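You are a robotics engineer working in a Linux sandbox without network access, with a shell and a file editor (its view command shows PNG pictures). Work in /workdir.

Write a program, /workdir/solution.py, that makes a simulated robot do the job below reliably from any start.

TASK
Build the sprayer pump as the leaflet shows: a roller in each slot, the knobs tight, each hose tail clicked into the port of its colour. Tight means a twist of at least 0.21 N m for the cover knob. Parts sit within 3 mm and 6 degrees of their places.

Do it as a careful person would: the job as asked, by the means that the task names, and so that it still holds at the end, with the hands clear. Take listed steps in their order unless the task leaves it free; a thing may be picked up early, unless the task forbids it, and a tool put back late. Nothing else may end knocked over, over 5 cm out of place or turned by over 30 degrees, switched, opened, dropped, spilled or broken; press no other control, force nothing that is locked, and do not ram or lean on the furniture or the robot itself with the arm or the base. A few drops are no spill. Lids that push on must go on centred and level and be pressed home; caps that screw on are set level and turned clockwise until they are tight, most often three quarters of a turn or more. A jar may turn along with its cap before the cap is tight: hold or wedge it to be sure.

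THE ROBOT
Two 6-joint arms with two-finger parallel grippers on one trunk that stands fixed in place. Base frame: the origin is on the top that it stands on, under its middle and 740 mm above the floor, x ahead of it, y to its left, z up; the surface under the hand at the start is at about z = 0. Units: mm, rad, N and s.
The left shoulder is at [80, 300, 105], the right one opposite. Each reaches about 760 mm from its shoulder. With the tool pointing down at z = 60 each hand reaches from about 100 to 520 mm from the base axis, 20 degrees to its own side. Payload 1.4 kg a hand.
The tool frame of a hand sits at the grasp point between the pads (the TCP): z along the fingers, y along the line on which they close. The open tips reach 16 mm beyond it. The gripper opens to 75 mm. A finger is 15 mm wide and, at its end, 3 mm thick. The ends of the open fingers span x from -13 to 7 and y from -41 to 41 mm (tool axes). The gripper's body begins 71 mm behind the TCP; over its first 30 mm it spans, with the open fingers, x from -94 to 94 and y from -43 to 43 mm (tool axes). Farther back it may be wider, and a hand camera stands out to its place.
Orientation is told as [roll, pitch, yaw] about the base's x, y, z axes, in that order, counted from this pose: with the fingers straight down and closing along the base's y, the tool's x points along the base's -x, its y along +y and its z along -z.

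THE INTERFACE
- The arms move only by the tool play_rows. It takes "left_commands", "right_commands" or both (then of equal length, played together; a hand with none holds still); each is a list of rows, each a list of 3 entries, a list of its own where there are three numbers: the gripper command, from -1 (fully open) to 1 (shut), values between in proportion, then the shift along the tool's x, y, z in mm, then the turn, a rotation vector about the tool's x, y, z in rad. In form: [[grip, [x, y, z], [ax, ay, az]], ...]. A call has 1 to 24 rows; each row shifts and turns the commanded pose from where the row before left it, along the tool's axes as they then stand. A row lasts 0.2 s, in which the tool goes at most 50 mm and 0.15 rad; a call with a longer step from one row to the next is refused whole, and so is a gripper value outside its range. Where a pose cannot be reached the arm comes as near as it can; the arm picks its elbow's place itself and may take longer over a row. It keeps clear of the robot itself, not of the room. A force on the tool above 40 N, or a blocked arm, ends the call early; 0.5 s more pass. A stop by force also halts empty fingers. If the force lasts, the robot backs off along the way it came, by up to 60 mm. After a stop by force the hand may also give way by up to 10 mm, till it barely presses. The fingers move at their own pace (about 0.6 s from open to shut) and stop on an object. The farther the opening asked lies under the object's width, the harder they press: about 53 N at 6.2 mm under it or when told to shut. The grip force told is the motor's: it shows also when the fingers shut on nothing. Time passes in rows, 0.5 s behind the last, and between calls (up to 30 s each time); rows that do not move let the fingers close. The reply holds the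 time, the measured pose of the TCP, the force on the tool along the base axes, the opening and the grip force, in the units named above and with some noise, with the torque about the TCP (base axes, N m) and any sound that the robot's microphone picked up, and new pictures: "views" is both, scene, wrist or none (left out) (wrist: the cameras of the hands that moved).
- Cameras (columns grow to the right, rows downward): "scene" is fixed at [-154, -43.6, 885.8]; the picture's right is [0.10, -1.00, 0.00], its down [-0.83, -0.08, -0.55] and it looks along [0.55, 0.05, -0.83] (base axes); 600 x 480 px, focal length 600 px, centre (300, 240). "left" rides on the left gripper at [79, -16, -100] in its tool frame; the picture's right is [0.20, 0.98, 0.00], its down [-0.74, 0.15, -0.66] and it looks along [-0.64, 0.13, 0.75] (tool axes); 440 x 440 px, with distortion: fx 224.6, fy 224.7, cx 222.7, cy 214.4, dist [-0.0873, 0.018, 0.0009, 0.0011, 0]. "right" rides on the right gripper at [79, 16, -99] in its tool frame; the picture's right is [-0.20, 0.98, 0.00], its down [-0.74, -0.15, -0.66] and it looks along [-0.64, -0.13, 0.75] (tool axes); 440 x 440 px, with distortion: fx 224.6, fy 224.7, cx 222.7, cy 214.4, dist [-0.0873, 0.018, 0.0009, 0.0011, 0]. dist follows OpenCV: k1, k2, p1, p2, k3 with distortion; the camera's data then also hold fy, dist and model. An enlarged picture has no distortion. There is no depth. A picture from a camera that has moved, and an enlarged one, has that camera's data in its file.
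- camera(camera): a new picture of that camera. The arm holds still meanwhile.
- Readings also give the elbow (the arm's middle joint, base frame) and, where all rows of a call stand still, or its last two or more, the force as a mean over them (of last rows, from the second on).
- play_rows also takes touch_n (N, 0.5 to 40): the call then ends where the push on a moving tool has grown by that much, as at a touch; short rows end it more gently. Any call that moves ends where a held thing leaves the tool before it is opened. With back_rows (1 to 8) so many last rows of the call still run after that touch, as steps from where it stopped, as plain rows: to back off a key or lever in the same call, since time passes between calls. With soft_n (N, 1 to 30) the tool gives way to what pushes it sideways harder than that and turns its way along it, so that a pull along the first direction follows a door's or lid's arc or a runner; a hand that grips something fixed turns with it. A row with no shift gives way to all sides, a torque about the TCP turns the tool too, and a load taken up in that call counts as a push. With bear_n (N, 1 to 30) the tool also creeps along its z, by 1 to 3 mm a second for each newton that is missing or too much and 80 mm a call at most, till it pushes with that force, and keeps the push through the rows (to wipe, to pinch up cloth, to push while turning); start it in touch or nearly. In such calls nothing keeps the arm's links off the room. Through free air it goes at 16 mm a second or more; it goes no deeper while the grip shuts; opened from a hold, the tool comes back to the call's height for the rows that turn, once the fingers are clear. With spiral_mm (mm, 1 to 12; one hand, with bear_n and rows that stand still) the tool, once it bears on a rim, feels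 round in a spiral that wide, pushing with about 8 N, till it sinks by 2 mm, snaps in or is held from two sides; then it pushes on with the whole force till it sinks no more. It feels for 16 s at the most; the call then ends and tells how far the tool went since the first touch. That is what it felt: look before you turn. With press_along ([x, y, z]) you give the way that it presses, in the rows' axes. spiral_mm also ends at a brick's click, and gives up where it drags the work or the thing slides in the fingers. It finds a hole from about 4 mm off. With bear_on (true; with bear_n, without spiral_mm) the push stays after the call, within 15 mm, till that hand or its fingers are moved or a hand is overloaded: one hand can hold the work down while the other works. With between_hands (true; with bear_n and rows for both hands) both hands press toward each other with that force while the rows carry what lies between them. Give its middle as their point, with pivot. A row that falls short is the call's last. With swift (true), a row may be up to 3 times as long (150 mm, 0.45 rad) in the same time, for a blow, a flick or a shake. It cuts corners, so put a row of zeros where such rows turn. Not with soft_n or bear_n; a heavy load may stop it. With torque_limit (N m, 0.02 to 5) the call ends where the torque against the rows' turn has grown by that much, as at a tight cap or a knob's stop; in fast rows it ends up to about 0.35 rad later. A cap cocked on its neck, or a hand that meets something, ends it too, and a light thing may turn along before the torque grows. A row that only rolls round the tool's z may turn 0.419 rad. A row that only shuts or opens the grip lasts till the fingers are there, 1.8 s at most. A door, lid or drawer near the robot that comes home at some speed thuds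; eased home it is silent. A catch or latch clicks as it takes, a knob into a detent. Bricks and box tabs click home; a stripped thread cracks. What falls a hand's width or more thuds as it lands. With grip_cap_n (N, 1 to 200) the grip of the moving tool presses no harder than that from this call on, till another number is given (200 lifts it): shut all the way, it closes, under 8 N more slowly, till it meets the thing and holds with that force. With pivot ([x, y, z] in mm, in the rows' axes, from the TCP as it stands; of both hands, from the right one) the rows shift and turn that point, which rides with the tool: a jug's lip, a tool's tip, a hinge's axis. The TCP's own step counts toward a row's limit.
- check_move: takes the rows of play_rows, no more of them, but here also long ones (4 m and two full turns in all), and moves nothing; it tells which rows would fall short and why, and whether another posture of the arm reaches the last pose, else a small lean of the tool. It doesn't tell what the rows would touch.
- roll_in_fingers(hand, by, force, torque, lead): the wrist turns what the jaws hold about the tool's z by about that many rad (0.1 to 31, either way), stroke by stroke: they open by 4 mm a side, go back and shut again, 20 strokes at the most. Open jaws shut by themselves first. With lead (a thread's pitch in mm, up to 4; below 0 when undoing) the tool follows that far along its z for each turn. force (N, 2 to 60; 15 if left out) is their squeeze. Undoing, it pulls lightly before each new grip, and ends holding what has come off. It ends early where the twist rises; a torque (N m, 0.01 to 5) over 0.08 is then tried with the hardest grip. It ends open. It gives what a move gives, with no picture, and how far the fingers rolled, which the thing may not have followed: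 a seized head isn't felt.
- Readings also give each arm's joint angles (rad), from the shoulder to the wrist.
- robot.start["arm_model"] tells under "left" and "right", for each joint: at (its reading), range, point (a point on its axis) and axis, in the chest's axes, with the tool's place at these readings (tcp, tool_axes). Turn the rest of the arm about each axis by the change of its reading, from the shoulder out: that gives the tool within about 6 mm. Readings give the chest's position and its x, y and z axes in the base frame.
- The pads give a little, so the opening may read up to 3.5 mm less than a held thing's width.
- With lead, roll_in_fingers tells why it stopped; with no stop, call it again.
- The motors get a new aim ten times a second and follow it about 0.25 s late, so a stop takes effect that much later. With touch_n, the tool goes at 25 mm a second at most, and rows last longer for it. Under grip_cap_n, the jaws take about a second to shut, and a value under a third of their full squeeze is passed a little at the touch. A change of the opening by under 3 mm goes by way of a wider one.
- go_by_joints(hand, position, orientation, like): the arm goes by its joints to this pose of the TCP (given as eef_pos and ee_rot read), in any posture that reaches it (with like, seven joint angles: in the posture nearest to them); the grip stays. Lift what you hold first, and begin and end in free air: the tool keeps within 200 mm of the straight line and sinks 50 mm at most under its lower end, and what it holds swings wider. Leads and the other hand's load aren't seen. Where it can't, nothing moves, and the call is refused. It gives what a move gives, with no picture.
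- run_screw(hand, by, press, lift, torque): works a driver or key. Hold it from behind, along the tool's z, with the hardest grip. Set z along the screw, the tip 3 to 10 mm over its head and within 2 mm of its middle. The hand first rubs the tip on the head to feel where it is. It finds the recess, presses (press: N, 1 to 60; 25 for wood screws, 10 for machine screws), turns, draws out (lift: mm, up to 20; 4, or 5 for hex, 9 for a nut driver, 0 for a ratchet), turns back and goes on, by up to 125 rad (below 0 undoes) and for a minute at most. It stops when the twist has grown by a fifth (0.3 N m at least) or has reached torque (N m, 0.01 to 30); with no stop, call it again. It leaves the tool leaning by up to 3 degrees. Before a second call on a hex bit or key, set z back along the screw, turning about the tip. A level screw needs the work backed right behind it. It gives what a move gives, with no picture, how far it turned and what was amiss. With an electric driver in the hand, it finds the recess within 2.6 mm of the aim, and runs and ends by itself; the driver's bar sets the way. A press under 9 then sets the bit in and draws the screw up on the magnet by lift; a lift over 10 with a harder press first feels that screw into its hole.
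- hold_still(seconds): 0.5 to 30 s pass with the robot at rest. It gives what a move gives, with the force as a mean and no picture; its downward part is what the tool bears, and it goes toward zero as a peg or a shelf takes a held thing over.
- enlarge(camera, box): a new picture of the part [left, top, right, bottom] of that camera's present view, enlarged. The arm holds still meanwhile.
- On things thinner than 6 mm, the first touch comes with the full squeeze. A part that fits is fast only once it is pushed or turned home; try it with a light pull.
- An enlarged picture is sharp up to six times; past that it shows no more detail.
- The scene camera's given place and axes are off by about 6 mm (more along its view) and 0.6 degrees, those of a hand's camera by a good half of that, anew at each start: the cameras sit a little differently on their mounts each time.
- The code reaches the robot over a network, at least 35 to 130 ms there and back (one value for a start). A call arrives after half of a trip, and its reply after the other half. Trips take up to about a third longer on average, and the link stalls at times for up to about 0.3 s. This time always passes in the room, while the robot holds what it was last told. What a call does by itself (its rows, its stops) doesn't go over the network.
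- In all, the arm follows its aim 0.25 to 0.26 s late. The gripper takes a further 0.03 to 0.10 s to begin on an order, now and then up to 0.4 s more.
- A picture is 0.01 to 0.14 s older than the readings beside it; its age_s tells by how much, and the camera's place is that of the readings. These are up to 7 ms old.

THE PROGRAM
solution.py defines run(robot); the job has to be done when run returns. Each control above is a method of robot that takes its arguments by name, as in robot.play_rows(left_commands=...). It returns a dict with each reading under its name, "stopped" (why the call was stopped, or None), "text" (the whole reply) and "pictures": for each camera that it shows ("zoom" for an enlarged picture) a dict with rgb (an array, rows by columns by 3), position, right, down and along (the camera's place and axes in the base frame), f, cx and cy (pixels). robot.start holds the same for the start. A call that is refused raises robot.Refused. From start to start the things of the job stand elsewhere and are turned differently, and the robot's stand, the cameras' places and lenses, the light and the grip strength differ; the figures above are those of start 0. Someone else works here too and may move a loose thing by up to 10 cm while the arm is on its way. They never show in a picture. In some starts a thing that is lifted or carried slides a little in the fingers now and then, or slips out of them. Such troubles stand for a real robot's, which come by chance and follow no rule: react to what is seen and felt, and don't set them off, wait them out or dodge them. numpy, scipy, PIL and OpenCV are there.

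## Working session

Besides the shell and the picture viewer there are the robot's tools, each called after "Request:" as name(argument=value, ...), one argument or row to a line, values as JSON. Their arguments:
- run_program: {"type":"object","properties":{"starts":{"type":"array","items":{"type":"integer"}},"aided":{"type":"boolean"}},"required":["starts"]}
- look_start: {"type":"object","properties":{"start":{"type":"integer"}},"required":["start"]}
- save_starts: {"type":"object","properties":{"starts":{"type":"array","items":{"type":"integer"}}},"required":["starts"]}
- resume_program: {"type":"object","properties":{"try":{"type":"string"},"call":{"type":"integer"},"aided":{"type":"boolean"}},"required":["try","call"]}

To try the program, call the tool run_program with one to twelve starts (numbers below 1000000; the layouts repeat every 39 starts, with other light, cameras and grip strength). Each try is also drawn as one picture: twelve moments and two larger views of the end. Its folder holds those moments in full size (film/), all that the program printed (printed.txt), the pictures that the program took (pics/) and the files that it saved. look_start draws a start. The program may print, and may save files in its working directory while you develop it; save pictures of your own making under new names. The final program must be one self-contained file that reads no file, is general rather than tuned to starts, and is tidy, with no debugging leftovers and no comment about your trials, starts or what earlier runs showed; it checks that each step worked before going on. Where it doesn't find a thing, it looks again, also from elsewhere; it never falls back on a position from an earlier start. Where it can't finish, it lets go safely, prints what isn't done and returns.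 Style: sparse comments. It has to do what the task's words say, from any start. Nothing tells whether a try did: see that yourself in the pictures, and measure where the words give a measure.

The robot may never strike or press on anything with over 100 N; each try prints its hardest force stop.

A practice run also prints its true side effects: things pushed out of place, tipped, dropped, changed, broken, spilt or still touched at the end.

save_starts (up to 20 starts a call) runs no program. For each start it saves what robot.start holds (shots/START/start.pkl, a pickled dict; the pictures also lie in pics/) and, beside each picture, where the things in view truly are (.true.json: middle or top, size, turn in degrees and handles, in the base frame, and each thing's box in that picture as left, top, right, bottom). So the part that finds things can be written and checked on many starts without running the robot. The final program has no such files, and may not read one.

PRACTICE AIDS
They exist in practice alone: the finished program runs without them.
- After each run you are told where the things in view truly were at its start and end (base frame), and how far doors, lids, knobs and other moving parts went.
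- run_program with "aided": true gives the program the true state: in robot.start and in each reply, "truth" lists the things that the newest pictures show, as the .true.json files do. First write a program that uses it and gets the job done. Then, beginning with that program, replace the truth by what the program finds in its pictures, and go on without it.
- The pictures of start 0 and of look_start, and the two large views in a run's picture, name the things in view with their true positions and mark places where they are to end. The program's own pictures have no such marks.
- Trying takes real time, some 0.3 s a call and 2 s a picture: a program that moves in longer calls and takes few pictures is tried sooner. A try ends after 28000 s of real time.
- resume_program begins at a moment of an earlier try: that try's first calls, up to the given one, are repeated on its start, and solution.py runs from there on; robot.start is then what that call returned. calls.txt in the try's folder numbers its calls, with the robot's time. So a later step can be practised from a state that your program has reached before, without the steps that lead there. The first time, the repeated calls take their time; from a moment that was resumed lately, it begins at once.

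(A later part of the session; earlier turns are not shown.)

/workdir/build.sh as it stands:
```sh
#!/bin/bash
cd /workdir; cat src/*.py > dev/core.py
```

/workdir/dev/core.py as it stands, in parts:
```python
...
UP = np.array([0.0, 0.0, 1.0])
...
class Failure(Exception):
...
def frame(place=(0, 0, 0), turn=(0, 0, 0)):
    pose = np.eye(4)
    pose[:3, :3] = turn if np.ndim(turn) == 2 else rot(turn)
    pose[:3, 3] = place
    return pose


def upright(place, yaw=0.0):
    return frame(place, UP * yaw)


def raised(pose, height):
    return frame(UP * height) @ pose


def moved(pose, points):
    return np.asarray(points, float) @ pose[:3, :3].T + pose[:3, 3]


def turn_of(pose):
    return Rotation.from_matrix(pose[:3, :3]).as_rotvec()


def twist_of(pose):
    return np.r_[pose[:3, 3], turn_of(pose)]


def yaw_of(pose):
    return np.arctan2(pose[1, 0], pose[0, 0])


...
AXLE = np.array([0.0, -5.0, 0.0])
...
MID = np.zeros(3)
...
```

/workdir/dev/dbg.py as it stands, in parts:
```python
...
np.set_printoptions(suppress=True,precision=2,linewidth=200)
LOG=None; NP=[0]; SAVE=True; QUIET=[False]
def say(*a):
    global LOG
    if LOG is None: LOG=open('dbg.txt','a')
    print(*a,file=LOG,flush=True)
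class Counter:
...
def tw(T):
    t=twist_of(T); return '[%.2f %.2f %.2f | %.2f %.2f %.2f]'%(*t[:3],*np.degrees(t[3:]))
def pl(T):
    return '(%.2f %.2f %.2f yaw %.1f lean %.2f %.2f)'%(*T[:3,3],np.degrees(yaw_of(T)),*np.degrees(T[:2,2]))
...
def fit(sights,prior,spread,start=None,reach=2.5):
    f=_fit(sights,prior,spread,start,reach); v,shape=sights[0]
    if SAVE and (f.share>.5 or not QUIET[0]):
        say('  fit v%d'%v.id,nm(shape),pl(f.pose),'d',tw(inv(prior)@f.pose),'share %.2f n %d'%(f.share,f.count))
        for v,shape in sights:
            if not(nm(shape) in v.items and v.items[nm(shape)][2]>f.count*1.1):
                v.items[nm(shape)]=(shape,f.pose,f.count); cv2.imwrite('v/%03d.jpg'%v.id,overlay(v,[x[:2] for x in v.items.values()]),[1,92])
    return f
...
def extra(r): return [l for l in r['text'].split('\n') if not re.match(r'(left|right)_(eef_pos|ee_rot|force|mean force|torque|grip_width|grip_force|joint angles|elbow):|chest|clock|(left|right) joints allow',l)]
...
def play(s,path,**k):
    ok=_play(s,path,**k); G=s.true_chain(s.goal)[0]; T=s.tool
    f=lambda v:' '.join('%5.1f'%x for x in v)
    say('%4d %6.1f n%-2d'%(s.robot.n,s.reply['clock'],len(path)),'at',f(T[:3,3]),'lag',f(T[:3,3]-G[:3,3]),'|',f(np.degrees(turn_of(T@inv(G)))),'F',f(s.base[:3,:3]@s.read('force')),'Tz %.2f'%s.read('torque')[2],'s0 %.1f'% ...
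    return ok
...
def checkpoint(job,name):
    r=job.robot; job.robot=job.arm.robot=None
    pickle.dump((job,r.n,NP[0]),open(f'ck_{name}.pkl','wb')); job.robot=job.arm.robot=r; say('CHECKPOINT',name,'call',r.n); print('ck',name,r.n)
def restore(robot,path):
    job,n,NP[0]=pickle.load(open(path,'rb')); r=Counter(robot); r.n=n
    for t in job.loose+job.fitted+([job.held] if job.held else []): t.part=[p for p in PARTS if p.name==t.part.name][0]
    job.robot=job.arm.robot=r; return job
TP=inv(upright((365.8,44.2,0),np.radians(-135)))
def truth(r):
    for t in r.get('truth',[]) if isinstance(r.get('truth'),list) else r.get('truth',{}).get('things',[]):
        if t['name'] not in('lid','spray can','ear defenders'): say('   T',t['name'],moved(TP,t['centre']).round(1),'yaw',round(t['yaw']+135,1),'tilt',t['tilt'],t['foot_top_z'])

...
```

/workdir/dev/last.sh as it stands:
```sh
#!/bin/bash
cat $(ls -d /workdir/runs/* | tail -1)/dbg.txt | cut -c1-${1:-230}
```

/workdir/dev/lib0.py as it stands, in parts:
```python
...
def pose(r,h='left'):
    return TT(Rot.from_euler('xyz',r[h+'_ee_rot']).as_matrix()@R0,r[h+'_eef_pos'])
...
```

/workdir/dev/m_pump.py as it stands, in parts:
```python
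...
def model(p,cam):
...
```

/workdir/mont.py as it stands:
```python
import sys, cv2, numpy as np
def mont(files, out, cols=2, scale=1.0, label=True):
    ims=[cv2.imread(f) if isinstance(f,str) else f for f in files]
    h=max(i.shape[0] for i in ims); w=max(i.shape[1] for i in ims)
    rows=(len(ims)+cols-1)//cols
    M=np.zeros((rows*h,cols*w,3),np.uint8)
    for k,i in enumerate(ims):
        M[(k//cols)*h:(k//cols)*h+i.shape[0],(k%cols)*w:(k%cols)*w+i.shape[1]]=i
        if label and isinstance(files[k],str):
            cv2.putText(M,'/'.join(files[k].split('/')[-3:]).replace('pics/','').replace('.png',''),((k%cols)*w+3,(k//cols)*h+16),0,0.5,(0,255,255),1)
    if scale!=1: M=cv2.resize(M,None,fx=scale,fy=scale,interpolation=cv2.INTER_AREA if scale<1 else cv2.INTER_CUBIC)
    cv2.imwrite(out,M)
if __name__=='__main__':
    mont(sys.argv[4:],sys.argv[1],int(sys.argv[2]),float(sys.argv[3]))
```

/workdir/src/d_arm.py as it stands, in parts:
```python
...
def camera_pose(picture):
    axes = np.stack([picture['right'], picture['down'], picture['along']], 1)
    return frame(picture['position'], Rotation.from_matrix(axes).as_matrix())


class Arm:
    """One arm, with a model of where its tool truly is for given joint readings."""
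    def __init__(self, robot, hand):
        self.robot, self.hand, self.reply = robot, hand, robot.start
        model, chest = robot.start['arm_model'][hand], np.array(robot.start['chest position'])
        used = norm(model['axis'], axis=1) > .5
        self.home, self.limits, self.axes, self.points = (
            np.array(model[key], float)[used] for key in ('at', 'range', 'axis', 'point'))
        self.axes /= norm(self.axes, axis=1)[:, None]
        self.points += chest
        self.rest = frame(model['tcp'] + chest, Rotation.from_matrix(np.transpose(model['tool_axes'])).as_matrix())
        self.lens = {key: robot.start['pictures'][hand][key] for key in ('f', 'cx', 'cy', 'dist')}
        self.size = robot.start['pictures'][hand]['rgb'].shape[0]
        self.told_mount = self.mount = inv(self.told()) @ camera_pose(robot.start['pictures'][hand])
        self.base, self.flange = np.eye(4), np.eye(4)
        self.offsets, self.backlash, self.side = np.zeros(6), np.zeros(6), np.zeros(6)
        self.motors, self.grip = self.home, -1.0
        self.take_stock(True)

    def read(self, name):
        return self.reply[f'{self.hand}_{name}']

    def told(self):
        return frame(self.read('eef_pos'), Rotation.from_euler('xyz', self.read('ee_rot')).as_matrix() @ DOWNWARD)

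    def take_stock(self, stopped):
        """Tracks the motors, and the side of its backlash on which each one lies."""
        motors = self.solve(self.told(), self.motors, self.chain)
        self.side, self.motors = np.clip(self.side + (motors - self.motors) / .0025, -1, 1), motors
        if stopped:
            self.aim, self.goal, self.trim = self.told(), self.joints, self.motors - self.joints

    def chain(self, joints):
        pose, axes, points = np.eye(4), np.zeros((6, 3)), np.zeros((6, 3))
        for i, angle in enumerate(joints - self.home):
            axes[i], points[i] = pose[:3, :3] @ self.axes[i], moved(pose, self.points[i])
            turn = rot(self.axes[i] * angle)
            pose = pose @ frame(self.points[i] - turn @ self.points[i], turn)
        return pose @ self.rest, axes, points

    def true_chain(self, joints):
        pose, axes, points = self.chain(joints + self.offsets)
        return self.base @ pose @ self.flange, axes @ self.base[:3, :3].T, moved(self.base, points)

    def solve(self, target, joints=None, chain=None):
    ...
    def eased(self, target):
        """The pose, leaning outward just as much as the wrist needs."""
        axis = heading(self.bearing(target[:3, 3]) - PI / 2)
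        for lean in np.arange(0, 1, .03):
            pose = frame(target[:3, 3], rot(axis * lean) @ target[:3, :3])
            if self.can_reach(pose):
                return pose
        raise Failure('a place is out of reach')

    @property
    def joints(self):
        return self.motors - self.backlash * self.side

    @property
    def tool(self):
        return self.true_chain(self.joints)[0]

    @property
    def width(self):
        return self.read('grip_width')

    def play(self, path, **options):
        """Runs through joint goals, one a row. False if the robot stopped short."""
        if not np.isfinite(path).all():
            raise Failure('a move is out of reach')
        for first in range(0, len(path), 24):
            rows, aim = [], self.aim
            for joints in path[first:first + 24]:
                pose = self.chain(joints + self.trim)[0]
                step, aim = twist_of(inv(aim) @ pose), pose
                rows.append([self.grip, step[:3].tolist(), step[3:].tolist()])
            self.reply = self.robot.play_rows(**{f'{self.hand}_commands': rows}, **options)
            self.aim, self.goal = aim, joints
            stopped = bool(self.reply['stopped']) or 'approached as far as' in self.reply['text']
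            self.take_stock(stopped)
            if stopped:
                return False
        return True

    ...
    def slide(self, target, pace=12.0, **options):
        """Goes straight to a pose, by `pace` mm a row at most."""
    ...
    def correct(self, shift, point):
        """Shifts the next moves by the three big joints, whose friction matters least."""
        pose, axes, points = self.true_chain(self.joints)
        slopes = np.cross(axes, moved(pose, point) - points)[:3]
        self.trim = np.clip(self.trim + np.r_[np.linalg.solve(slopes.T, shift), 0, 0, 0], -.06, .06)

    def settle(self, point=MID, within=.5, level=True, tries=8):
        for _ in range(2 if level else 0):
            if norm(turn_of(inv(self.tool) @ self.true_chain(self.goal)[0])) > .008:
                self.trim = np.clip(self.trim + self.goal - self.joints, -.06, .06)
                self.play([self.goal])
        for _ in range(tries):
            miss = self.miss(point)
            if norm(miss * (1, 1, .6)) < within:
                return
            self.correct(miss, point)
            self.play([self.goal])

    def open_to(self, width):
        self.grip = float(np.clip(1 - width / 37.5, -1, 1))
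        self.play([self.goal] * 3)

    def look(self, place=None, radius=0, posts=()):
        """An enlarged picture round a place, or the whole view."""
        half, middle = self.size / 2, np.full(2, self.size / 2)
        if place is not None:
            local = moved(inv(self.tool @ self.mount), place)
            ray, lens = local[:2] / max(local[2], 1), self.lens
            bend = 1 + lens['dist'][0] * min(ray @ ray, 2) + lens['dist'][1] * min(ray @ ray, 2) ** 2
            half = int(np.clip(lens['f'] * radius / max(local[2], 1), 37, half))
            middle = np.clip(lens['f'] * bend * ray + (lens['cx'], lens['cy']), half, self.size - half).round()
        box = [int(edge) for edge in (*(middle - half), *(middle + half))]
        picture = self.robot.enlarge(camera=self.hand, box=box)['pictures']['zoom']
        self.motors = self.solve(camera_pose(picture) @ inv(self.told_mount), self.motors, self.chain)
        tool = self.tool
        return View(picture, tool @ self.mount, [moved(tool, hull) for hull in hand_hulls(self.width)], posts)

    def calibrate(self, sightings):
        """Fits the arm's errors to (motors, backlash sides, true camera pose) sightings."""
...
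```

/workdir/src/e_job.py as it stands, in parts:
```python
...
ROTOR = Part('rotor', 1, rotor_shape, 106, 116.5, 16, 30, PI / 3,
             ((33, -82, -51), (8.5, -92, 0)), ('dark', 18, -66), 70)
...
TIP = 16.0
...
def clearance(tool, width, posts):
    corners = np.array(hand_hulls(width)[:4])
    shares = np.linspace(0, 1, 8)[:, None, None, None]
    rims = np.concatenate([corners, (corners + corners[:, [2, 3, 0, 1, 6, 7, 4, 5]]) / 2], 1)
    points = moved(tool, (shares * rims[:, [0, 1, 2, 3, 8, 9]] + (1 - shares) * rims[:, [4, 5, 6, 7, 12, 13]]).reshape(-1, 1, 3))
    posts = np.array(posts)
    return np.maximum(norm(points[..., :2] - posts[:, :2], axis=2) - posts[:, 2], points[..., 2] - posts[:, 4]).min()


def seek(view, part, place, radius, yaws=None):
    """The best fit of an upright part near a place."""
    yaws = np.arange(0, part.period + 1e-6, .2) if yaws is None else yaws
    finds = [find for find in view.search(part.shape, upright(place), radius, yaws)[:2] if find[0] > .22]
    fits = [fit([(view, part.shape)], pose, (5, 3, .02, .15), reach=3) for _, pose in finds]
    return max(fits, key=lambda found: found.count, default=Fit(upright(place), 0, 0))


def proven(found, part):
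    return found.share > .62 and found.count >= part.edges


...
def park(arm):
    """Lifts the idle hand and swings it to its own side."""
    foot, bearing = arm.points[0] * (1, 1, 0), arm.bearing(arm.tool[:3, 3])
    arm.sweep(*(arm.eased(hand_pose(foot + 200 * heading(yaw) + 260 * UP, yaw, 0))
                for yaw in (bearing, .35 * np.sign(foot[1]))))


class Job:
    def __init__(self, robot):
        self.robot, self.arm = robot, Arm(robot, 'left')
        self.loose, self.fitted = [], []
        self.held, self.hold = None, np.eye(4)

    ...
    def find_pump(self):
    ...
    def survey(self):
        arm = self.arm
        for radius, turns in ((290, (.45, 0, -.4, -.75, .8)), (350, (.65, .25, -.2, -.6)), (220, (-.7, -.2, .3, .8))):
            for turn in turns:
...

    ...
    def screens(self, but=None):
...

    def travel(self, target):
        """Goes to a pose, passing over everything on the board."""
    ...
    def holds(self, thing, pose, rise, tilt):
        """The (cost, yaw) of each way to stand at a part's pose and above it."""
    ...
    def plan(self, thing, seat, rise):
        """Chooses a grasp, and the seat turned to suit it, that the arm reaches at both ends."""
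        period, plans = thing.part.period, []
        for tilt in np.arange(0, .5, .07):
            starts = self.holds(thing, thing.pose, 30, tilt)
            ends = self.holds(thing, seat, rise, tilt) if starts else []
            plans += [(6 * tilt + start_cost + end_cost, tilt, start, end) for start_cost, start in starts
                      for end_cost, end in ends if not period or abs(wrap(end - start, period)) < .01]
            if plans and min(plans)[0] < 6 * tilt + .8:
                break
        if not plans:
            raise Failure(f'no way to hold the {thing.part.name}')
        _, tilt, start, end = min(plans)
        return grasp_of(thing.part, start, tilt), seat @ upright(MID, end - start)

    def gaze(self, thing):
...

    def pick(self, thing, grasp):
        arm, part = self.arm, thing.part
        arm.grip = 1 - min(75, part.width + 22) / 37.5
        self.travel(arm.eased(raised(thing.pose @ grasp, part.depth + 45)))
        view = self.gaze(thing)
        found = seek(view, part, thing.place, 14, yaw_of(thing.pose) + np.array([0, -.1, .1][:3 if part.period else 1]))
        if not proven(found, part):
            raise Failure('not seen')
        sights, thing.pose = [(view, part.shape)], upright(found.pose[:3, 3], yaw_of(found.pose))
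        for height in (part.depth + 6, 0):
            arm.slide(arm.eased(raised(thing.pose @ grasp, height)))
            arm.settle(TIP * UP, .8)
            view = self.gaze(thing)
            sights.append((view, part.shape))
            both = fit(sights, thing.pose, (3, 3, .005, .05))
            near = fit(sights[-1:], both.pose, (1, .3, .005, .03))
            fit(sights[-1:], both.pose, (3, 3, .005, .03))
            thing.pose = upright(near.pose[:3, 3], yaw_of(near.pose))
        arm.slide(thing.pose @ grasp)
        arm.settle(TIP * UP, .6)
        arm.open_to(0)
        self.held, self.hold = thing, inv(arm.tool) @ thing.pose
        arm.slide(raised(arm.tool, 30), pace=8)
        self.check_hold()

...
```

View /workdir/tmp/a.png

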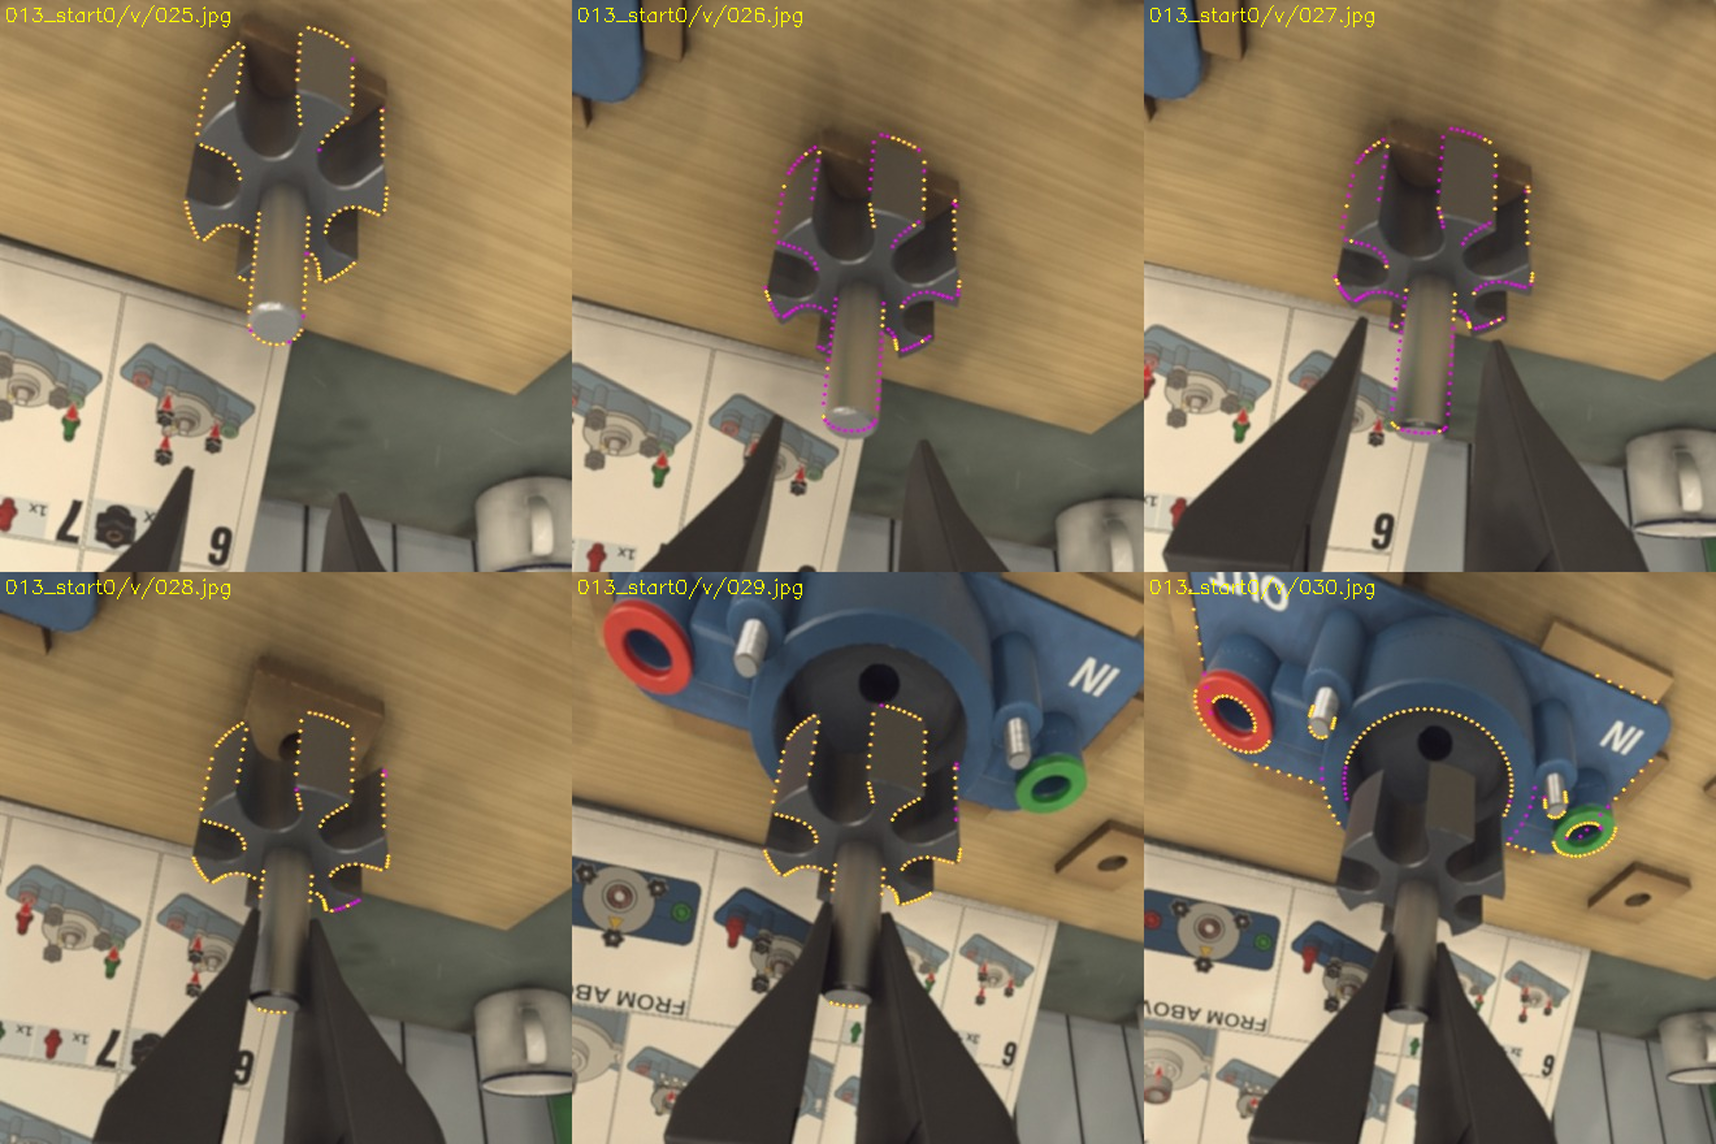

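```bash
cd /workdir; python3 - <<'E'
s=open('src/d_arm.py').read()
s=s.replace('''        motors = self.solve(self.told(), self.motors, self.chain)
        self.side, self.motors = np.clip(self.side + (motors - self.motors) / .0025, -1, 1), motors
''','''        angles = np.array(self.read('joint angles'))[self.used]
        self.side, self.angles = np.clip(self.side + (angles - self.angles) / .0025, -1, 1), angles
        self.motors = self.solve(self.told(), angles, self.chain)
''')
s=s.replace("used = norm(model['axis'], axis=1) > .5","self.used = norm(model['axis'], axis=1) > .5").replace("float)[used]","float)[self.used]")
s=s.replace("self.motors, self.grip = self.home, -1.0","self.angles, self.grip = self.home, -1.0")
s=s.replace('''        self.told_mount = self.mount = inv(self.told()) @ camera_pose(robot.start['pictures'][hand])
''','''        self.told_mount = self.mount = inv(self.told()) @ camera_pose(robot.start['pictures'][hand])
        self.shots = 1
''')
s=s.replace('''        self.motors = self.solve(camera_pose(picture) @ inv(self.told_mount), self.motors, self.chain)
''','''        self.shots += 1
        drift = twist_of(inv(self.told() @ self.told_mount) @ camera_pose(picture)) / self.shots
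        self.told_mount = self.told_mount @ frame(drift[:3], drift[3:])
        self.motors = self.solve(camera_pose(picture) @ inv(self.told_mount), self.motors, self.chain)
''')
s=s.replace('''    def play(self, path''','''    @property
    def force(self):
        return self.base[:3, :3] @ self.read('force')

    def play(self, path''')
a=s.index('    def settle('); b=s.index('    def open_to')
s=s[:a]+'''    def settle(self, point, within, tries=8):
        """Trims the joints till a point of the tool is near its goal."""
        if norm(turn_of(inv(self.tool) @ self.true_chain(self.goal)[0])) > .015:
            self.trim = np.clip(self.trim + .7 * (self.goal - self.joints), -.06, .06)
            self.play([self.goal])
        for _ in range(tries):
            miss = self.miss(point)
            if norm(miss * (1, 1, .6)) < within:
                return
            self.correct(.8 * miss, point)
            self.play([self.goal])

    def feel(self, radius, force):
        """Bears down and feels round in a spiral."""
        below = self.solve(raised(self.tool, -5), self.joints)
        along = twist_of(inv(self.chain(self.joints)[0]) @ self.chain(below)[0])[:3]
        self.reply = self.robot.play_rows(**{f'{self.hand}_commands': [[self.grip, [0, 0, 0], [0, 0, 0]]] * 3},
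                                          bear_n=force, spiral_mm=radius, press_along=(along / norm(along)).tolist())
        self.take_stock(True)

'''+s[b:]
open('src/d_arm.py','w').write(s)

s=open('src/e_job.py').read()
s=s.replace('''    points = moved(tool, (shares * rims[:, [0, 1, 2, 3, 8, 9]] + (1 - shares) * rims[:, [4, 5, 6, 7, 12, 13]]).reshape(-1, 1, 3))
    posts = np.array(posts)
''','''    fingers = shares * rims[:, [0, 1, 2, 3, 8, 9]] + (1 - shares) * rims[:, [4, 5, 6, 7, 12, 13]]
    body = np.stack(np.meshgrid(np.linspace(-94, 94, 15), np.linspace(-43, 43, 7), -68), -1)
    points, posts = moved(tool, np.r_[fingers.reshape(-1, 1, 3), body.reshape(-1, 1, 3)]), np.array(posts)
''')
s=s.replace("np.arange(0, .5, .07)","np.arange(0, .6, .06)").replace("self.holds(thing, thing.pose, 30, tilt)","self.holds(thing, thing.pose, 22, tilt)")
s=s.replace("        self.held, self.hold = None, np.eye(4)","        self.held, self.hold, self.pump = None, np.eye(4), np.eye(4)")
a=s.index('    def pick(')
s=s[:a]+'''    def locate(self, thing, radius):
        turns = np.array([0, -.1, .1] if thing.part.period else [0])
        found = seek(self.gaze(thing), thing.part, thing.place, radius, yaw_of(thing.pose) + turns)
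        if proven(found, thing.part):
            thing.pose = upright(found.pose[:3, 3], yaw_of(found.pose))
        return proven(found, thing.part)

    def pick(self, thing, grasp):
        arm, part = self.arm, thing.part
        arm.grip = 1 - min(75, part.width + 22) / 37.5
        self.travel(arm.eased(raised(thing.pose @ grasp, part.depth + 40)))
        if not self.locate(thing, 14):
            raise Failure('not seen')
        for height in (part.depth + 8, 0):
            arm.slide(arm.eased(raised(thing.pose @ grasp, height)))
            arm.settle(TIP * UP, 1.2)
            if not self.locate(thing, 4):
                raise Failure('not seen')
        if norm((inv(grasp) @ inv(thing.pose) @ arm.tool)[:3, 3]) > 2:
            arm.slide(thing.pose @ grasp)
            arm.settle(TIP * UP, 1.2)
        before = arm.tool
        arm.open_to(0)
        self.held, self.hold = thing, inv(before) @ thing.pose
        self.loose.remove(thing)
        arm.slide(raised(arm.tool, 22), pace=8)
        self.check_hold()

    def check_hold(self):
        thing = self.held
        thing.pose = self.arm.tool @ self.hold
        found = fit([(self.gaze(thing), thing.part.shape)], thing.pose, (1.5, 1.5, .02, .05))
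        thing.pose, self.hold = found.pose, inv(self.arm.tool) @ found.pose
        return found

    def check_pump(self):
        if self.held:
            self.held.pose = self.arm.tool @ self.hold
        view = self.arm.look(50 * UP, 120, self.screens() + (self.held.posts if self.held else []))
        found = fit([(view, pump_shape)], self.pump, (3, 2, .01, .02), reach=4)
        if found.share > .55 and found.count > 50:
            self.pump = found.pose
        return found

    def lower(self, seat, until):
        """Brings the held part down the seat's axis to a height above it. False if it lands on something."""
        arm, foot = self.arm, moved(self.hold, -self.held.length * UP)
        home = seat @ inv(self.hold)
        level = moved(home, foot)[2]
        rest, last, stalls = min(arm.force[2], 6), np.inf, 0
        aimed = moved(arm.true_chain(arm.goal)[0], foot)[2] - level
        while stalls < 5:
            height, push = moved(arm.tool, foot)[2] - level, arm.force[2] - rest
            if height < until:
                return True
            stalls, last = (stalls + 1, last) if height > last - .7 else (0, height)
            aimed -= np.clip((9 - push) / 3, -1, 2.5)
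            arm.correct(.6 * (moved(home, foot) - moved(arm.tool, foot)) * (1, 1, 0), foot)
            arm.play([arm.solve(raised(home, aimed))])
        return False


'''
open('src/e_job.py','w').write(s)
s=open('dev/dbg.py').read()
s=s.replace("(365.8,44.2,0)","(364.6,45.4,0)")
s=s.replace("def truth(r):","def truth(r,*names):").replace("if t['name'] not in('lid','spray can','ear defenders'):","if any(n in t['name'] for n in names):")
s=s.replace('''    say('%4d %6.1f n%-2d'%(s.robot.n,s.reply['clock'],len(path)),'at',f(T[:3,3])''','''    J=JOB[0]; P=moved(T@J.hold,-J.held.length*UP) if J and J.held and J.arm is s else moved(T,TIP*UP)
    say('%4d %6.1f n%-2d'%(s.robot.n,s.reply['clock'],len(path)),'foot' if J and J.held else 'tip ',f(P)''')
s=s.replace("QUIET=[False]","QUIET=[False]; JOB=[None]").replace("    job.robot=job.arm.robot=r; return job","    job.robot=job.arm.robot=r; JOB[0]=job; return job")
s+='''
_ji=core.Job.__init__
def ji(s,r): _ji(s,r); JOB[0]=s
core.Job.__init__=ji
_feel=core.Arm.feel
def feel(s,*a):
    _feel(s,*a); J=JOB[0]; say('%4d %6.1f feel'%(s.robot.n,s.reply['clock']),moved(s.tool@J.hold,-J.held.length*UP),'F',s.force,s.width,s.reply['stopped'],*extra(s.reply))
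core.Arm.feel=feel
_look=core.Arm.look
def look(s,*a,**k):
    m=s.motors; v=_look(s,*a,**k)
    if VERB[0]: say('     look dq told',1e3*(m-s.motors),'angles',1e3*(s.angles-s.motors))
    return v
core.Arm.look=look; VERB=[0]
def first(job,part): return [t for t in job.loose if t.part is part][0]
'''
open('dev/dbg.py','w').write(s)
E
./build.sh
cat > solution.py <<'E'
import sys; sys.path.insert(0,'/workdir/dev')
from dbg import *
def run(robot):
    robot=Counter(robot); VERB[0]=1
    park(Arm(robot,'right'))
    job=Job(robot); job.find_pump(); job.calibrate(); arm=job.arm
    job.survey()
    checkpoint(job,'survey')
    rotor=first(job,ROTOR)
    grasp,seat=job.plan(rotor,upright(AXLE+ROTOR.seated*UP),48); say('plan',tw(grasp),pl(seat),'cpu',time.process_time())
    job.pick(rotor,grasp); say('hold',tw(grasp@job.hold))
    job.travel(raised(seat,48)@inv(job.hold)); arm.settle(MID,1.5)
    job.check_hold(); say('hold',tw(grasp@job.hold)); job.check_pump()
    checkpoint(job,'rotor')
    S=upright(job.pump[:3,3],yaw_of(job.pump))@seat
    arm.slide(raised(frame((0,2,0))@S,38)@inv(job.hold))
    say(job.lower(frame((0,2,0))@S,22)); job.check_hold(); job.check_pump()
    S=upright(job.pump[:3,3],yaw_of(job.pump))@seat
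    checkpoint(job,'rotor2')
    say(job.lower(S,6)); say(job.lower(S,-2))
    job.check_hold(); job.check_pump(); truth(arm.robot.camera(camera='left'),'rotor')
    arm.open_to(30); job.held=None; arm.slide(raised(arm.tool,40)); job.check_pump(); truth(arm.robot.camera(camera='left'),'rotor')
    arm.look(50*UP,50)
E
```

```text
(no output)
```

Request:
run_program(
  starts=[0],
  aided=true,
)

```text
start 0: the program ran to its end; ended at 130 s after 100 calls; force stops 0; side effects: none; picture: runs/017_start0/film.png
truly, at the start (base frame, mm): rotor middle [537.0, 134.0, 60.0], turned -135.0 degrees; roller middle [527.0, 258.0, 30.0], turned -135.0 degrees; roller middle [491.0, 223.0, 30.0], turned -135.0 degrees; roller middle [456.0, 187.0, 30.0], turned -135.0 degrees; roller middle [490.0, 295.0, 30.0], turned -135.0 degrees; roller middle [455.0, 260.0, 30.0], turned -135.0 degrees; roller middle [419.0, 224.0, 30.0], turned -135.0 degrees; pump cover middle [261.0, -140.0, 39.0], turned -135.0 degrees; bearing middle [329.0, 166.0, 24.0], turned -135.0 degrees; cover knob middle [202.0, -4.0, 26.0], turned -135.0 degrees; cover knob middle [158.0, -47.0, 26.0], turned -135.0 degrees; cover knob middle [114.0, -91.0, 26.0], turned -135.0 degrees; green hose tail middle [279.0, 117.0, 43.0], turned -135.0 degrees; red hose tail middle [237.0, 74.0, 43.0], turned -135.0 degrees; lid middle [315.0, -428.0, 173.0], turned -135.0 degrees; spray can middle [315.0, -428.0, 89.0], turned -135.0 degrees
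truly, at the end (base frame, mm): rotor middle [361.0, 49.0, 70.0], turned -135.0 degrees; roller middle [527.0, 258.0, 30.0], turned -135.0 degrees; roller middle [491.0, 223.0, 30.0], turned -135.0 degrees; roller middle [456.0, 187.0, 30.0], turned -135.0 degrees; roller middle [455.0, 260.0, 30.0], turned -135.0 degrees; roller middle [419.0, 224.0, 30.0], turned -135.0 degrees; pump cover middle [261.0, -140.0, 39.0], turned -135.0 degrees; bearing middle [329.0, 166.0, 24.0], turned -135.0 degrees; cover knob middle [202.0, -4.0, 26.0], turned -135.0 degrees; cover knob middle [158.0, -47.0, 26.0], turned -135.0 degrees; cover knob middle [114.0, -91.0, 26.0], turned -135.0 degrees; green hose tail middle [279.0, 117.0, 43.0], turned -135.0 degrees; red hose tail middle [237.0, 74.0, 43.0], turned -135.0 degrees; pump body middle [370.0, 40.0, 49.0], turned -135.0 degrees; lid middle [315.0, -428.0, 173.0], turned -135.0 degrees; sprayer pump board middle [357.0, 53.0, 15.0], turned -135.0 degrees
ck survey 49
ck rotor 66
ck rotor2 77
```

```bash
cd /workdir; dev/last.sh | grep "look dq" | head -24; dev/last.sh | grep "cal 12" | tail -1;  dev/last.sh | grep -A150 "CHECKPOINT survey" | grep -v "look dq"
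```

```text
     look dq told [-0.2   0.13  0.19 -0.23  0.07  0.54] angles [-0.18  1.34 -2.1   1.42 -0.45 -1.28]
     look dq told [-0.06  0.5  -1.01  0.9  -0.2  -0.21] angles [-0.79  0.15 -1.46  2.26 -1.04 -1.72]
     look dq told [ 0.03 -0.6   0.54  1.98  0.27 -0.72] angles [ 0.7  -0.45  0.34  1.33  0.33 -1.07]
     look dq told [-0.36  2.63 -3.76  1.99 -0.16 -0.2 ] angles [-1.48  1.06 -1.01  0.92  0.04  0.66]
     look dq told [-0.76 -1.04  1.8  -0.7   1.2  -1.14] angles [-0.15 -0.38  0.2  -0.98  0.73  0.16]
     look dq told [-0.65 -0.71  1.49 -0.98 -0.27 -0.5 ] angles [-0.31  1.23 -2.26  0.59 -0.43 -0.94]
     look dq told [-0.02 -0.57  1.36 -0.91  1.09  0.58] angles [-0.04  1.8  -1.8   0.19  1.05  0.14]
     look dq told [-0.33 -1.04  1.6  -0.81  0.33 -1.46] angles [-0.89  0.7  -2.04  1.61  0.75 -0.78]
     look dq told [-0.4  -0.28  0.95 -1.47 -0.66 -0.29] angles [-0.43  1.59 -3.22  0.9  -0.08 -1.16]
     look dq told [-0.56 -0.46  1.32 -0.93 -1.37 -1.77] angles [-0.41 -0.1  -1.97  0.28 -0.08 -0.6 ]
     look dq told [ 0.01  0.11  0.47 -1.37  0.1  -0.53] angles [-0.77 -0.1  -2.13  1.06  0.55 -1.1 ]
     look dq told [-0.56 -0.24  0.35 -0.55 -1.05  0.6 ] angles [-0.    1.27 -0.59  1.13 -0.6   0.49]
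     look dq told [ 0.5   0.14 -0.87  0.84 -0.17 -0.09] angles [ 0.56  0.56 -3.4   2.55 -0.84 -0.01]
     look dq told [ 0.51 -0.61  1.64 -1.5   0.24  0.62] angles [-0.39 -0.11 -0.87  0.64 -0.32  0.38]
     look dq told [-0.12 -0.33 -0.2  -0.94 -0.24  0.43] angles [-0.34  1.55 -3.08  0.36 -0.43  0.  ]
     look dq told [ 0.17  0.64 -0.11 -1.84  0.02  0.22] angles [-0.1   1.98 -2.13 -0.18  0.66  0.56]
     look dq told [ 0.63 -0.19  1.2  -2.65  0.49  0.95] angles [ 0.34  0.72 -2.45 -0.26 -0.75 -0.5 ]
     look dq told [-0.41  0.21 -2.19  1.37  0.09 -0.87] angles [-0.17  1.23 -1.72  1.64 -0.93 -1.23]
     look dq told [ 0.03  2.79 -4.6   2.22  0.11 -0.15] angles [ 0.14  1.13 -3.04  2.08 -0.93 -0.64]
     look dq told [-0.31 -0.31  1.62 -2.16  0.18  0.4 ] angles [ 0.25  1.72 -2.24  1.56 -1.02  0.58]
     look dq told [ 0.43  0.77 -1.97  0.85  1.28  0.6 ] angles [ 0.15  0.44  0.16  0.37  0.18 -0.6 ]
     look dq told [-0.77  2.05 -1.78  0.36 -0.49 -0.57] angles [-0.9   0.93 -0.28  0.65 -0.78 -0.77]
     look dq told [-0.01 -0.86  1.1  -1.32 -0.19 -0.89] angles [ 0.93  0.56 -1.71  0.78  0.14 -0.18]
     look dq told [-0.51 -0.27  0.74 -1.1   1.64  0.18] angles [ 0.72  1.17 -1.    1.91 -0.16  1.07]
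  cal 12 rms [0.34 0.33 0.23 0.14 0.08 0.07] off [-0.27  0.76 -0.66  0.5  -1.26  0.19] back [0.12 0.03 0.02 0.07 0.1  0.09] flange [1.07 0.05 -1.31 | -0.04 -0.19 -0.01] pump in base (363.50 43.95 1.04 yaw -134.8 lean 0.98 0.17)
CHECKPOINT survey call 49
plan [1.69 -6.30 -15.39 | -129.40 99.29 27.58] (0.00 -5.00 116.50 yaw 0.0 lean 0.00 0.00) cpu 30.156185507
  50   93.8 n19 tip  -185.5  62.9 148.1 lag   2.2  -1.1   1.3 |  -0.5  -0.0   0.5 F  -2.3   4.0   4.4 Tz 0.09 s0 -1.0 w 38.1 0.1  
  fit v25 rotor (-185.10 60.14 107.64 yaw -0.1 lean -0.01 -0.26) d [0.81 -1.43 1.64 | 0.26 -0.02 -0.31] share 0.96 n 153
  52   95.2 n3  tip  -186.0  62.9 118.0 lag  -0.6   2.2   2.1 |   0.8   0.5   0.5 F   2.6  -3.5   0.0 Tz 0.09 s0 -1.0 w 38.1 0.0  
  53   96.1 n1  tip  -185.5  60.8 115.6 lag  -0.1   0.3  -0.2 |   0.1   0.3   0.2 F   7.3  -9.6  -4.8 Tz 0.11 s0 -1.0 w 38.1 0.0  
  fit v26 rotor (-185.86 60.94 108.10 yaw 0.1 lean -0.06 -0.24) d [0.20 -1.11 0.46 | 0.24 -0.06 0.21] share 0.96 n 154
  55   97.6 n4  tip  -184.1  56.9  77.6 lag   1.7  -3.8  -0.4 |  -1.0  -0.4   0.1 F   1.1   0.3   3.0 Tz 0.06 s0 -1.0 w 38.1 0.1  
  56   98.3 n1  tip  -185.0  59.5  76.1 lag   0.8  -1.3  -1.9 |  -0.7  -0.2   0.1 F   3.5  -7.6  -1.4 Tz 0.01 s0 -1.0 w 38.1 0.0  
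  57   99.1 n1  tip  -186.6  61.0  77.3 lag  -0.7   0.1  -0.8 |  -0.2  -0.0   0.1 F  -0.7   3.2   1.9 Tz 0.10 s0 -1.0 w 38.1 0.1  
  fit v27 rotor (-185.50 60.20 108.18 yaw 0.1 lean -0.09 -0.04) d [0.36 -0.74 0.08 | 0.04 -0.09 0.00] share 0.94 n 152
  59  100.5 n3  tip  -186.5  60.8  76.7 lag  -0.6  -0.1  -1.4 |  -0.2  -0.1   0.0 F  -1.3   2.1   0.9 Tz 0.10 s0 -0.2 w 15.4 53.2  
  60  101.7 n3  foot -185.5  60.0  34.4 lag  -0.3  -0.3  -3.5 |  -0.1  -0.1   0.0 F   6.4 -12.6 -10.5 Tz 0.04 s0 -0.2 w 15.4 52.8  
  fit v28 rotor (-186.28 59.63 127.25 yaw 0.4 lean -0.15 0.25) d [-0.48 -0.32 0.82 | -0.27 0.01 0.37] share 0.98 n 121
hold [0.12 -0.65 2.37 | 0.19 0.10 0.25]
  62  105.6 n16 foot   0.1 -16.1  65.3 lag  -0.9  -7.9  -7.0 |  -2.5  -0.7  -0.6 F   0.0   9.5  -1.1 Tz -0.08 s0 1.0 w 15.4 52.6  
  63  106.3 n1  foot   0.8 -10.2  69.5 lag   0.6  -3.9  -2.9 |  -1.0  -0.1  -0.5 F  -1.4   2.9  -7.2 Tz -0.12 s0 1.0 w 15.4 53.3  
  64  107.1 n1  foot   0.2  -5.9  73.3 lag   0.1  -0.6   0.8 |  -0.2  -0.0  -0.3 F  -0.6  -5.0  -8.6 Tz -0.10 s0 0.2 w 15.4 53.2  
  fit v29 rotor (0.03 -5.41 165.43 yaw -0.4 lean -0.23 0.16) d [-0.11 0.15 0.16 | 0.06 -0.22 -0.11] share 0.97 n 119
hold [-0.00 -0.69 2.37 | 0.22 -0.10 0.09]
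  fit v30 pump (-0.04 0.67 0.35 yaw -0.0 lean 0.08 -0.17) d [-0.04 0.67 0.35 | 0.17 0.08 -0.03] share 0.82 n 163
CHECKPOINT rotor call 66
  67  108.0 n1  foot   0.0  -4.0  66.6 lag  -0.2  -1.5   3.7 |  -0.1  -0.2  -0.2 F  -1.1   0.2  -1.4 Tz -0.09 s0 1.0 w 15.4 52.8  
  68  108.8 n1  foot   0.1  -2.7  63.6 lag  -0.1  -0.5   3.2 |   0.1  -0.2  -0.2 F  -0.9   1.9  -2.6 Tz -0.10 s0 1.0 w 15.4 53.1  
  69  109.5 n1  foot   0.3  -2.1  61.2 lag  -0.0   0.1   3.3 |   0.1  -0.2  -0.2 F  -0.1  -0.9  -1.7 Tz -0.10 s0 1.0 w 15.4 52.4  
  70  110.3 n1  foot   0.9  -2.4  58.6 lag   0.6  -0.0   3.3 |  -0.1  -0.2  -0.2 F  -1.4   0.8  -1.8 Tz -0.07 s0 1.0 w 15.4 52.9  
  71  111.0 n1  foot   0.6  -2.1  57.6 lag   0.3   0.1   4.7 |   0.1  -0.3  -0.1 F  -0.5  -1.0  -2.0 Tz -0.11 s0 1.0 w 15.4 53.2  
  72  111.8 n1  foot   1.1  -2.3  54.7 lag   0.9  -0.1   4.3 |   0.0  -0.2  -0.1 F  -0.1   1.2  -1.9 Tz -0.06 s0 0.2 w 15.4 53.3  
  73  112.5 n1  foot   0.5  -1.9  52.5 lag   0.3   0.3   4.6 |   0.0  -0.2  -0.1 F  -0.0   0.3  -1.6 Tz -0.04 s0 -0.2 w 15.4 52.9  
  74  113.2 n1  foot   0.3  -2.5  48.5 lag   0.0  -0.1   3.2 |  -0.0  -0.2  -0.0 F   0.1   3.3  -1.9 Tz -0.04 s0 -0.2 w 15.4 52.8  
  75  114.0 n1  foot  -0.0  -2.0  45.9 lag  -0.2   0.2   3.0 |   0.0  -0.2  -0.1 F   0.1   1.3  -1.8 Tz -0.03 s0 -1.0 w 15.4 53.2  
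True
  fit v31 rotor (0.14 -2.07 138.03 yaw -0.1 lean -0.10 -0.12) d [0.42 0.03 0.13 | 0.09 0.07 0.04] share 0.78 n 97
  fit v32 pump (-0.67 0.63 0.52 yaw -0.1 lean 0.01 -0.19) d [-0.62 -0.04 0.17 | 0.02 -0.08 -0.06] share 0.77 n 162
CHECKPOINT rotor2 call 77
  78  115.0 n1  foot   0.3  -4.9  40.4 lag   0.8  -0.2  -0.0 |  -0.3  -0.1   0.0 F   0.4   8.8  -1.1 Tz -0.06 s0 -1.0 w 15.4 52.9  
  79  115.7 n1  foot  -0.0  -4.0  39.8 lag   0.5   0.5   1.8 |  -0.1  -0.1   0.1 F   0.6   3.6  -2.6 Tz -0.05 s0 -1.0 w 15.4 52.7  
  80  116.6 n1  foot  -1.1  -4.3  37.7 lag  -0.6   0.3   2.2 |  -0.2  -0.1   0.2 F   0.7   4.8  -1.2 Tz -0.04 s0 -1.0 w 15.4 53.0  
  81  117.3 n1  foot  -1.1  -4.6  34.4 lag  -0.6  -0.0   1.5 |  -0.2  -0.1   0.3 F   0.1   4.8  -2.1 Tz -0.08 s0 -0.2 w 15.4 52.9  
  82  118.1 n1  foot  -1.1  -4.8  32.3 lag  -0.6  -0.1   1.9 |  -0.2  -0.1   0.3 F   0.4   5.4  -2.1 Tz -0.07 s0 -0.2 w 15.4 52.7  
  83  118.8 n1  foot  -1.2  -4.5  29.6 lag  -0.6   0.0   1.7 |  -0.1  -0.1   0.3 F  -0.3   3.6  -2.1 Tz -0.03 s0 0.6 w 15.4 52.6  
True
  84  119.6 n1  foot  -1.5  -4.1  28.8 lag  -0.9   0.3   3.3 |  -0.0  -0.1   0.3 F   0.3   2.9  -1.4 Tz -0.08 s0 -0.2 w 15.4 53.1  
  85  120.3 n1  foot  -1.4  -4.3  26.6 lag  -0.8   0.1   3.6 |  -0.0  -0.1   0.4 F   0.2   2.1  -1.0 Tz -0.10 s0 1.0 w 15.4 52.9  
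  86  121.1 n1  foot  -1.2  -4.4  25.4 lag  -0.6  -0.1   5.0 |   0.0  -0.1   0.3 F   0.2   5.8   4.0 Tz -0.04 s0 0.2 w 15.4 53.0  
  87  121.8 n1  foot  -1.1  -4.1  25.0 lag  -0.4  -0.0   5.5 |   0.2  -0.0   0.3 F  -0.8   5.0   5.6 Tz -0.07 s0 0.2 w 15.4 52.4  
  88  122.6 n1  foot  -1.3  -3.9  25.0 lag  -0.5  -0.0   5.9 |   0.4   0.0   0.2 F   0.5   5.0   6.9 Tz -0.05 s0 1.0 w 15.4 53.1  
  89  123.3 n1  foot  -1.0  -3.9  25.0 lag  -0.2  -0.0   5.9 |   0.4   0.0   0.2 F  -0.2   4.3   6.0 Tz -0.09 s0 1.0 w 15.4 53.3  
  90  124.1 n1  foot  -1.0  -3.9  25.0 lag  -0.2  -0.0   6.2 |   0.4   0.0   0.2 F  -0.1   4.5   6.6 Tz -0.11 s0 1.0 w 15.4 53.1  
  91  124.8 n1  foot  -0.4  -3.6  24.8 lag   0.4   0.1   6.1 |   0.5   0.0   0.3 F   0.2   1.6   5.7 Tz -0.08 s0 1.0 w 15.4 53.2  
  92  125.5 n1  foot  -0.5  -3.5  24.8 lag   0.4   0.1   6.5 |   0.6   0.2   0.3 F  -1.0   5.2   6.8 Tz -0.11 s0 1.0 w 15.4 52.8  
False
  fit v33 rotor (-0.42 -4.24 116.54 yaw 0.5 lean 0.27 -0.36) d [-0.20 0.26 -0.21 | -0.25 0.11 0.28] share 0.58 n 71
  fit v34 pump (-0.12 -0.02 -0.46 yaw 0.0 lean 0.05 -0.10) d [0.54 -0.65 -0.98 | -0.09 0.04 0.11] share 0.76 n 182
   T rotor [ 0.  -5.1 70. ] yaw 0.0 tilt 0 [24.0, 116.0]
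  96  128.0 n3  foot  -0.5  -3.7  24.6 lag   0.7  -0.1   6.6 |   0.7   0.1   0.2 F  -0.5   0.4  -0.4 Tz 0.00 s0 0.2 w 30.5 0.0  
  97  129.4 n4  tip   -0.5   7.6 130.7 lag  -0.3  10.5   6.0 |   2.7   0.4   0.0 F  -2.5  -0.0  -3.4 Tz -0.11 s0 1.0 w 30.5 0.1  
  fit v35 pump (0.24 -2.02 0.30 yaw -0.1 lean -0.05 0.17) d [0.37 -2.00 0.77 | -0.27 -0.10 -0.11] share 0.79 n 219
   T rotor [ 0.  -5.1 70. ] yaw 0.0 tilt 0 [24.0, 116.0]
```

```bash
cd /workdir; python3 mont.py tmp/a.png 3 1.3 runs/017_start0/v/03[356].jpg
```

```text
(no output)
```

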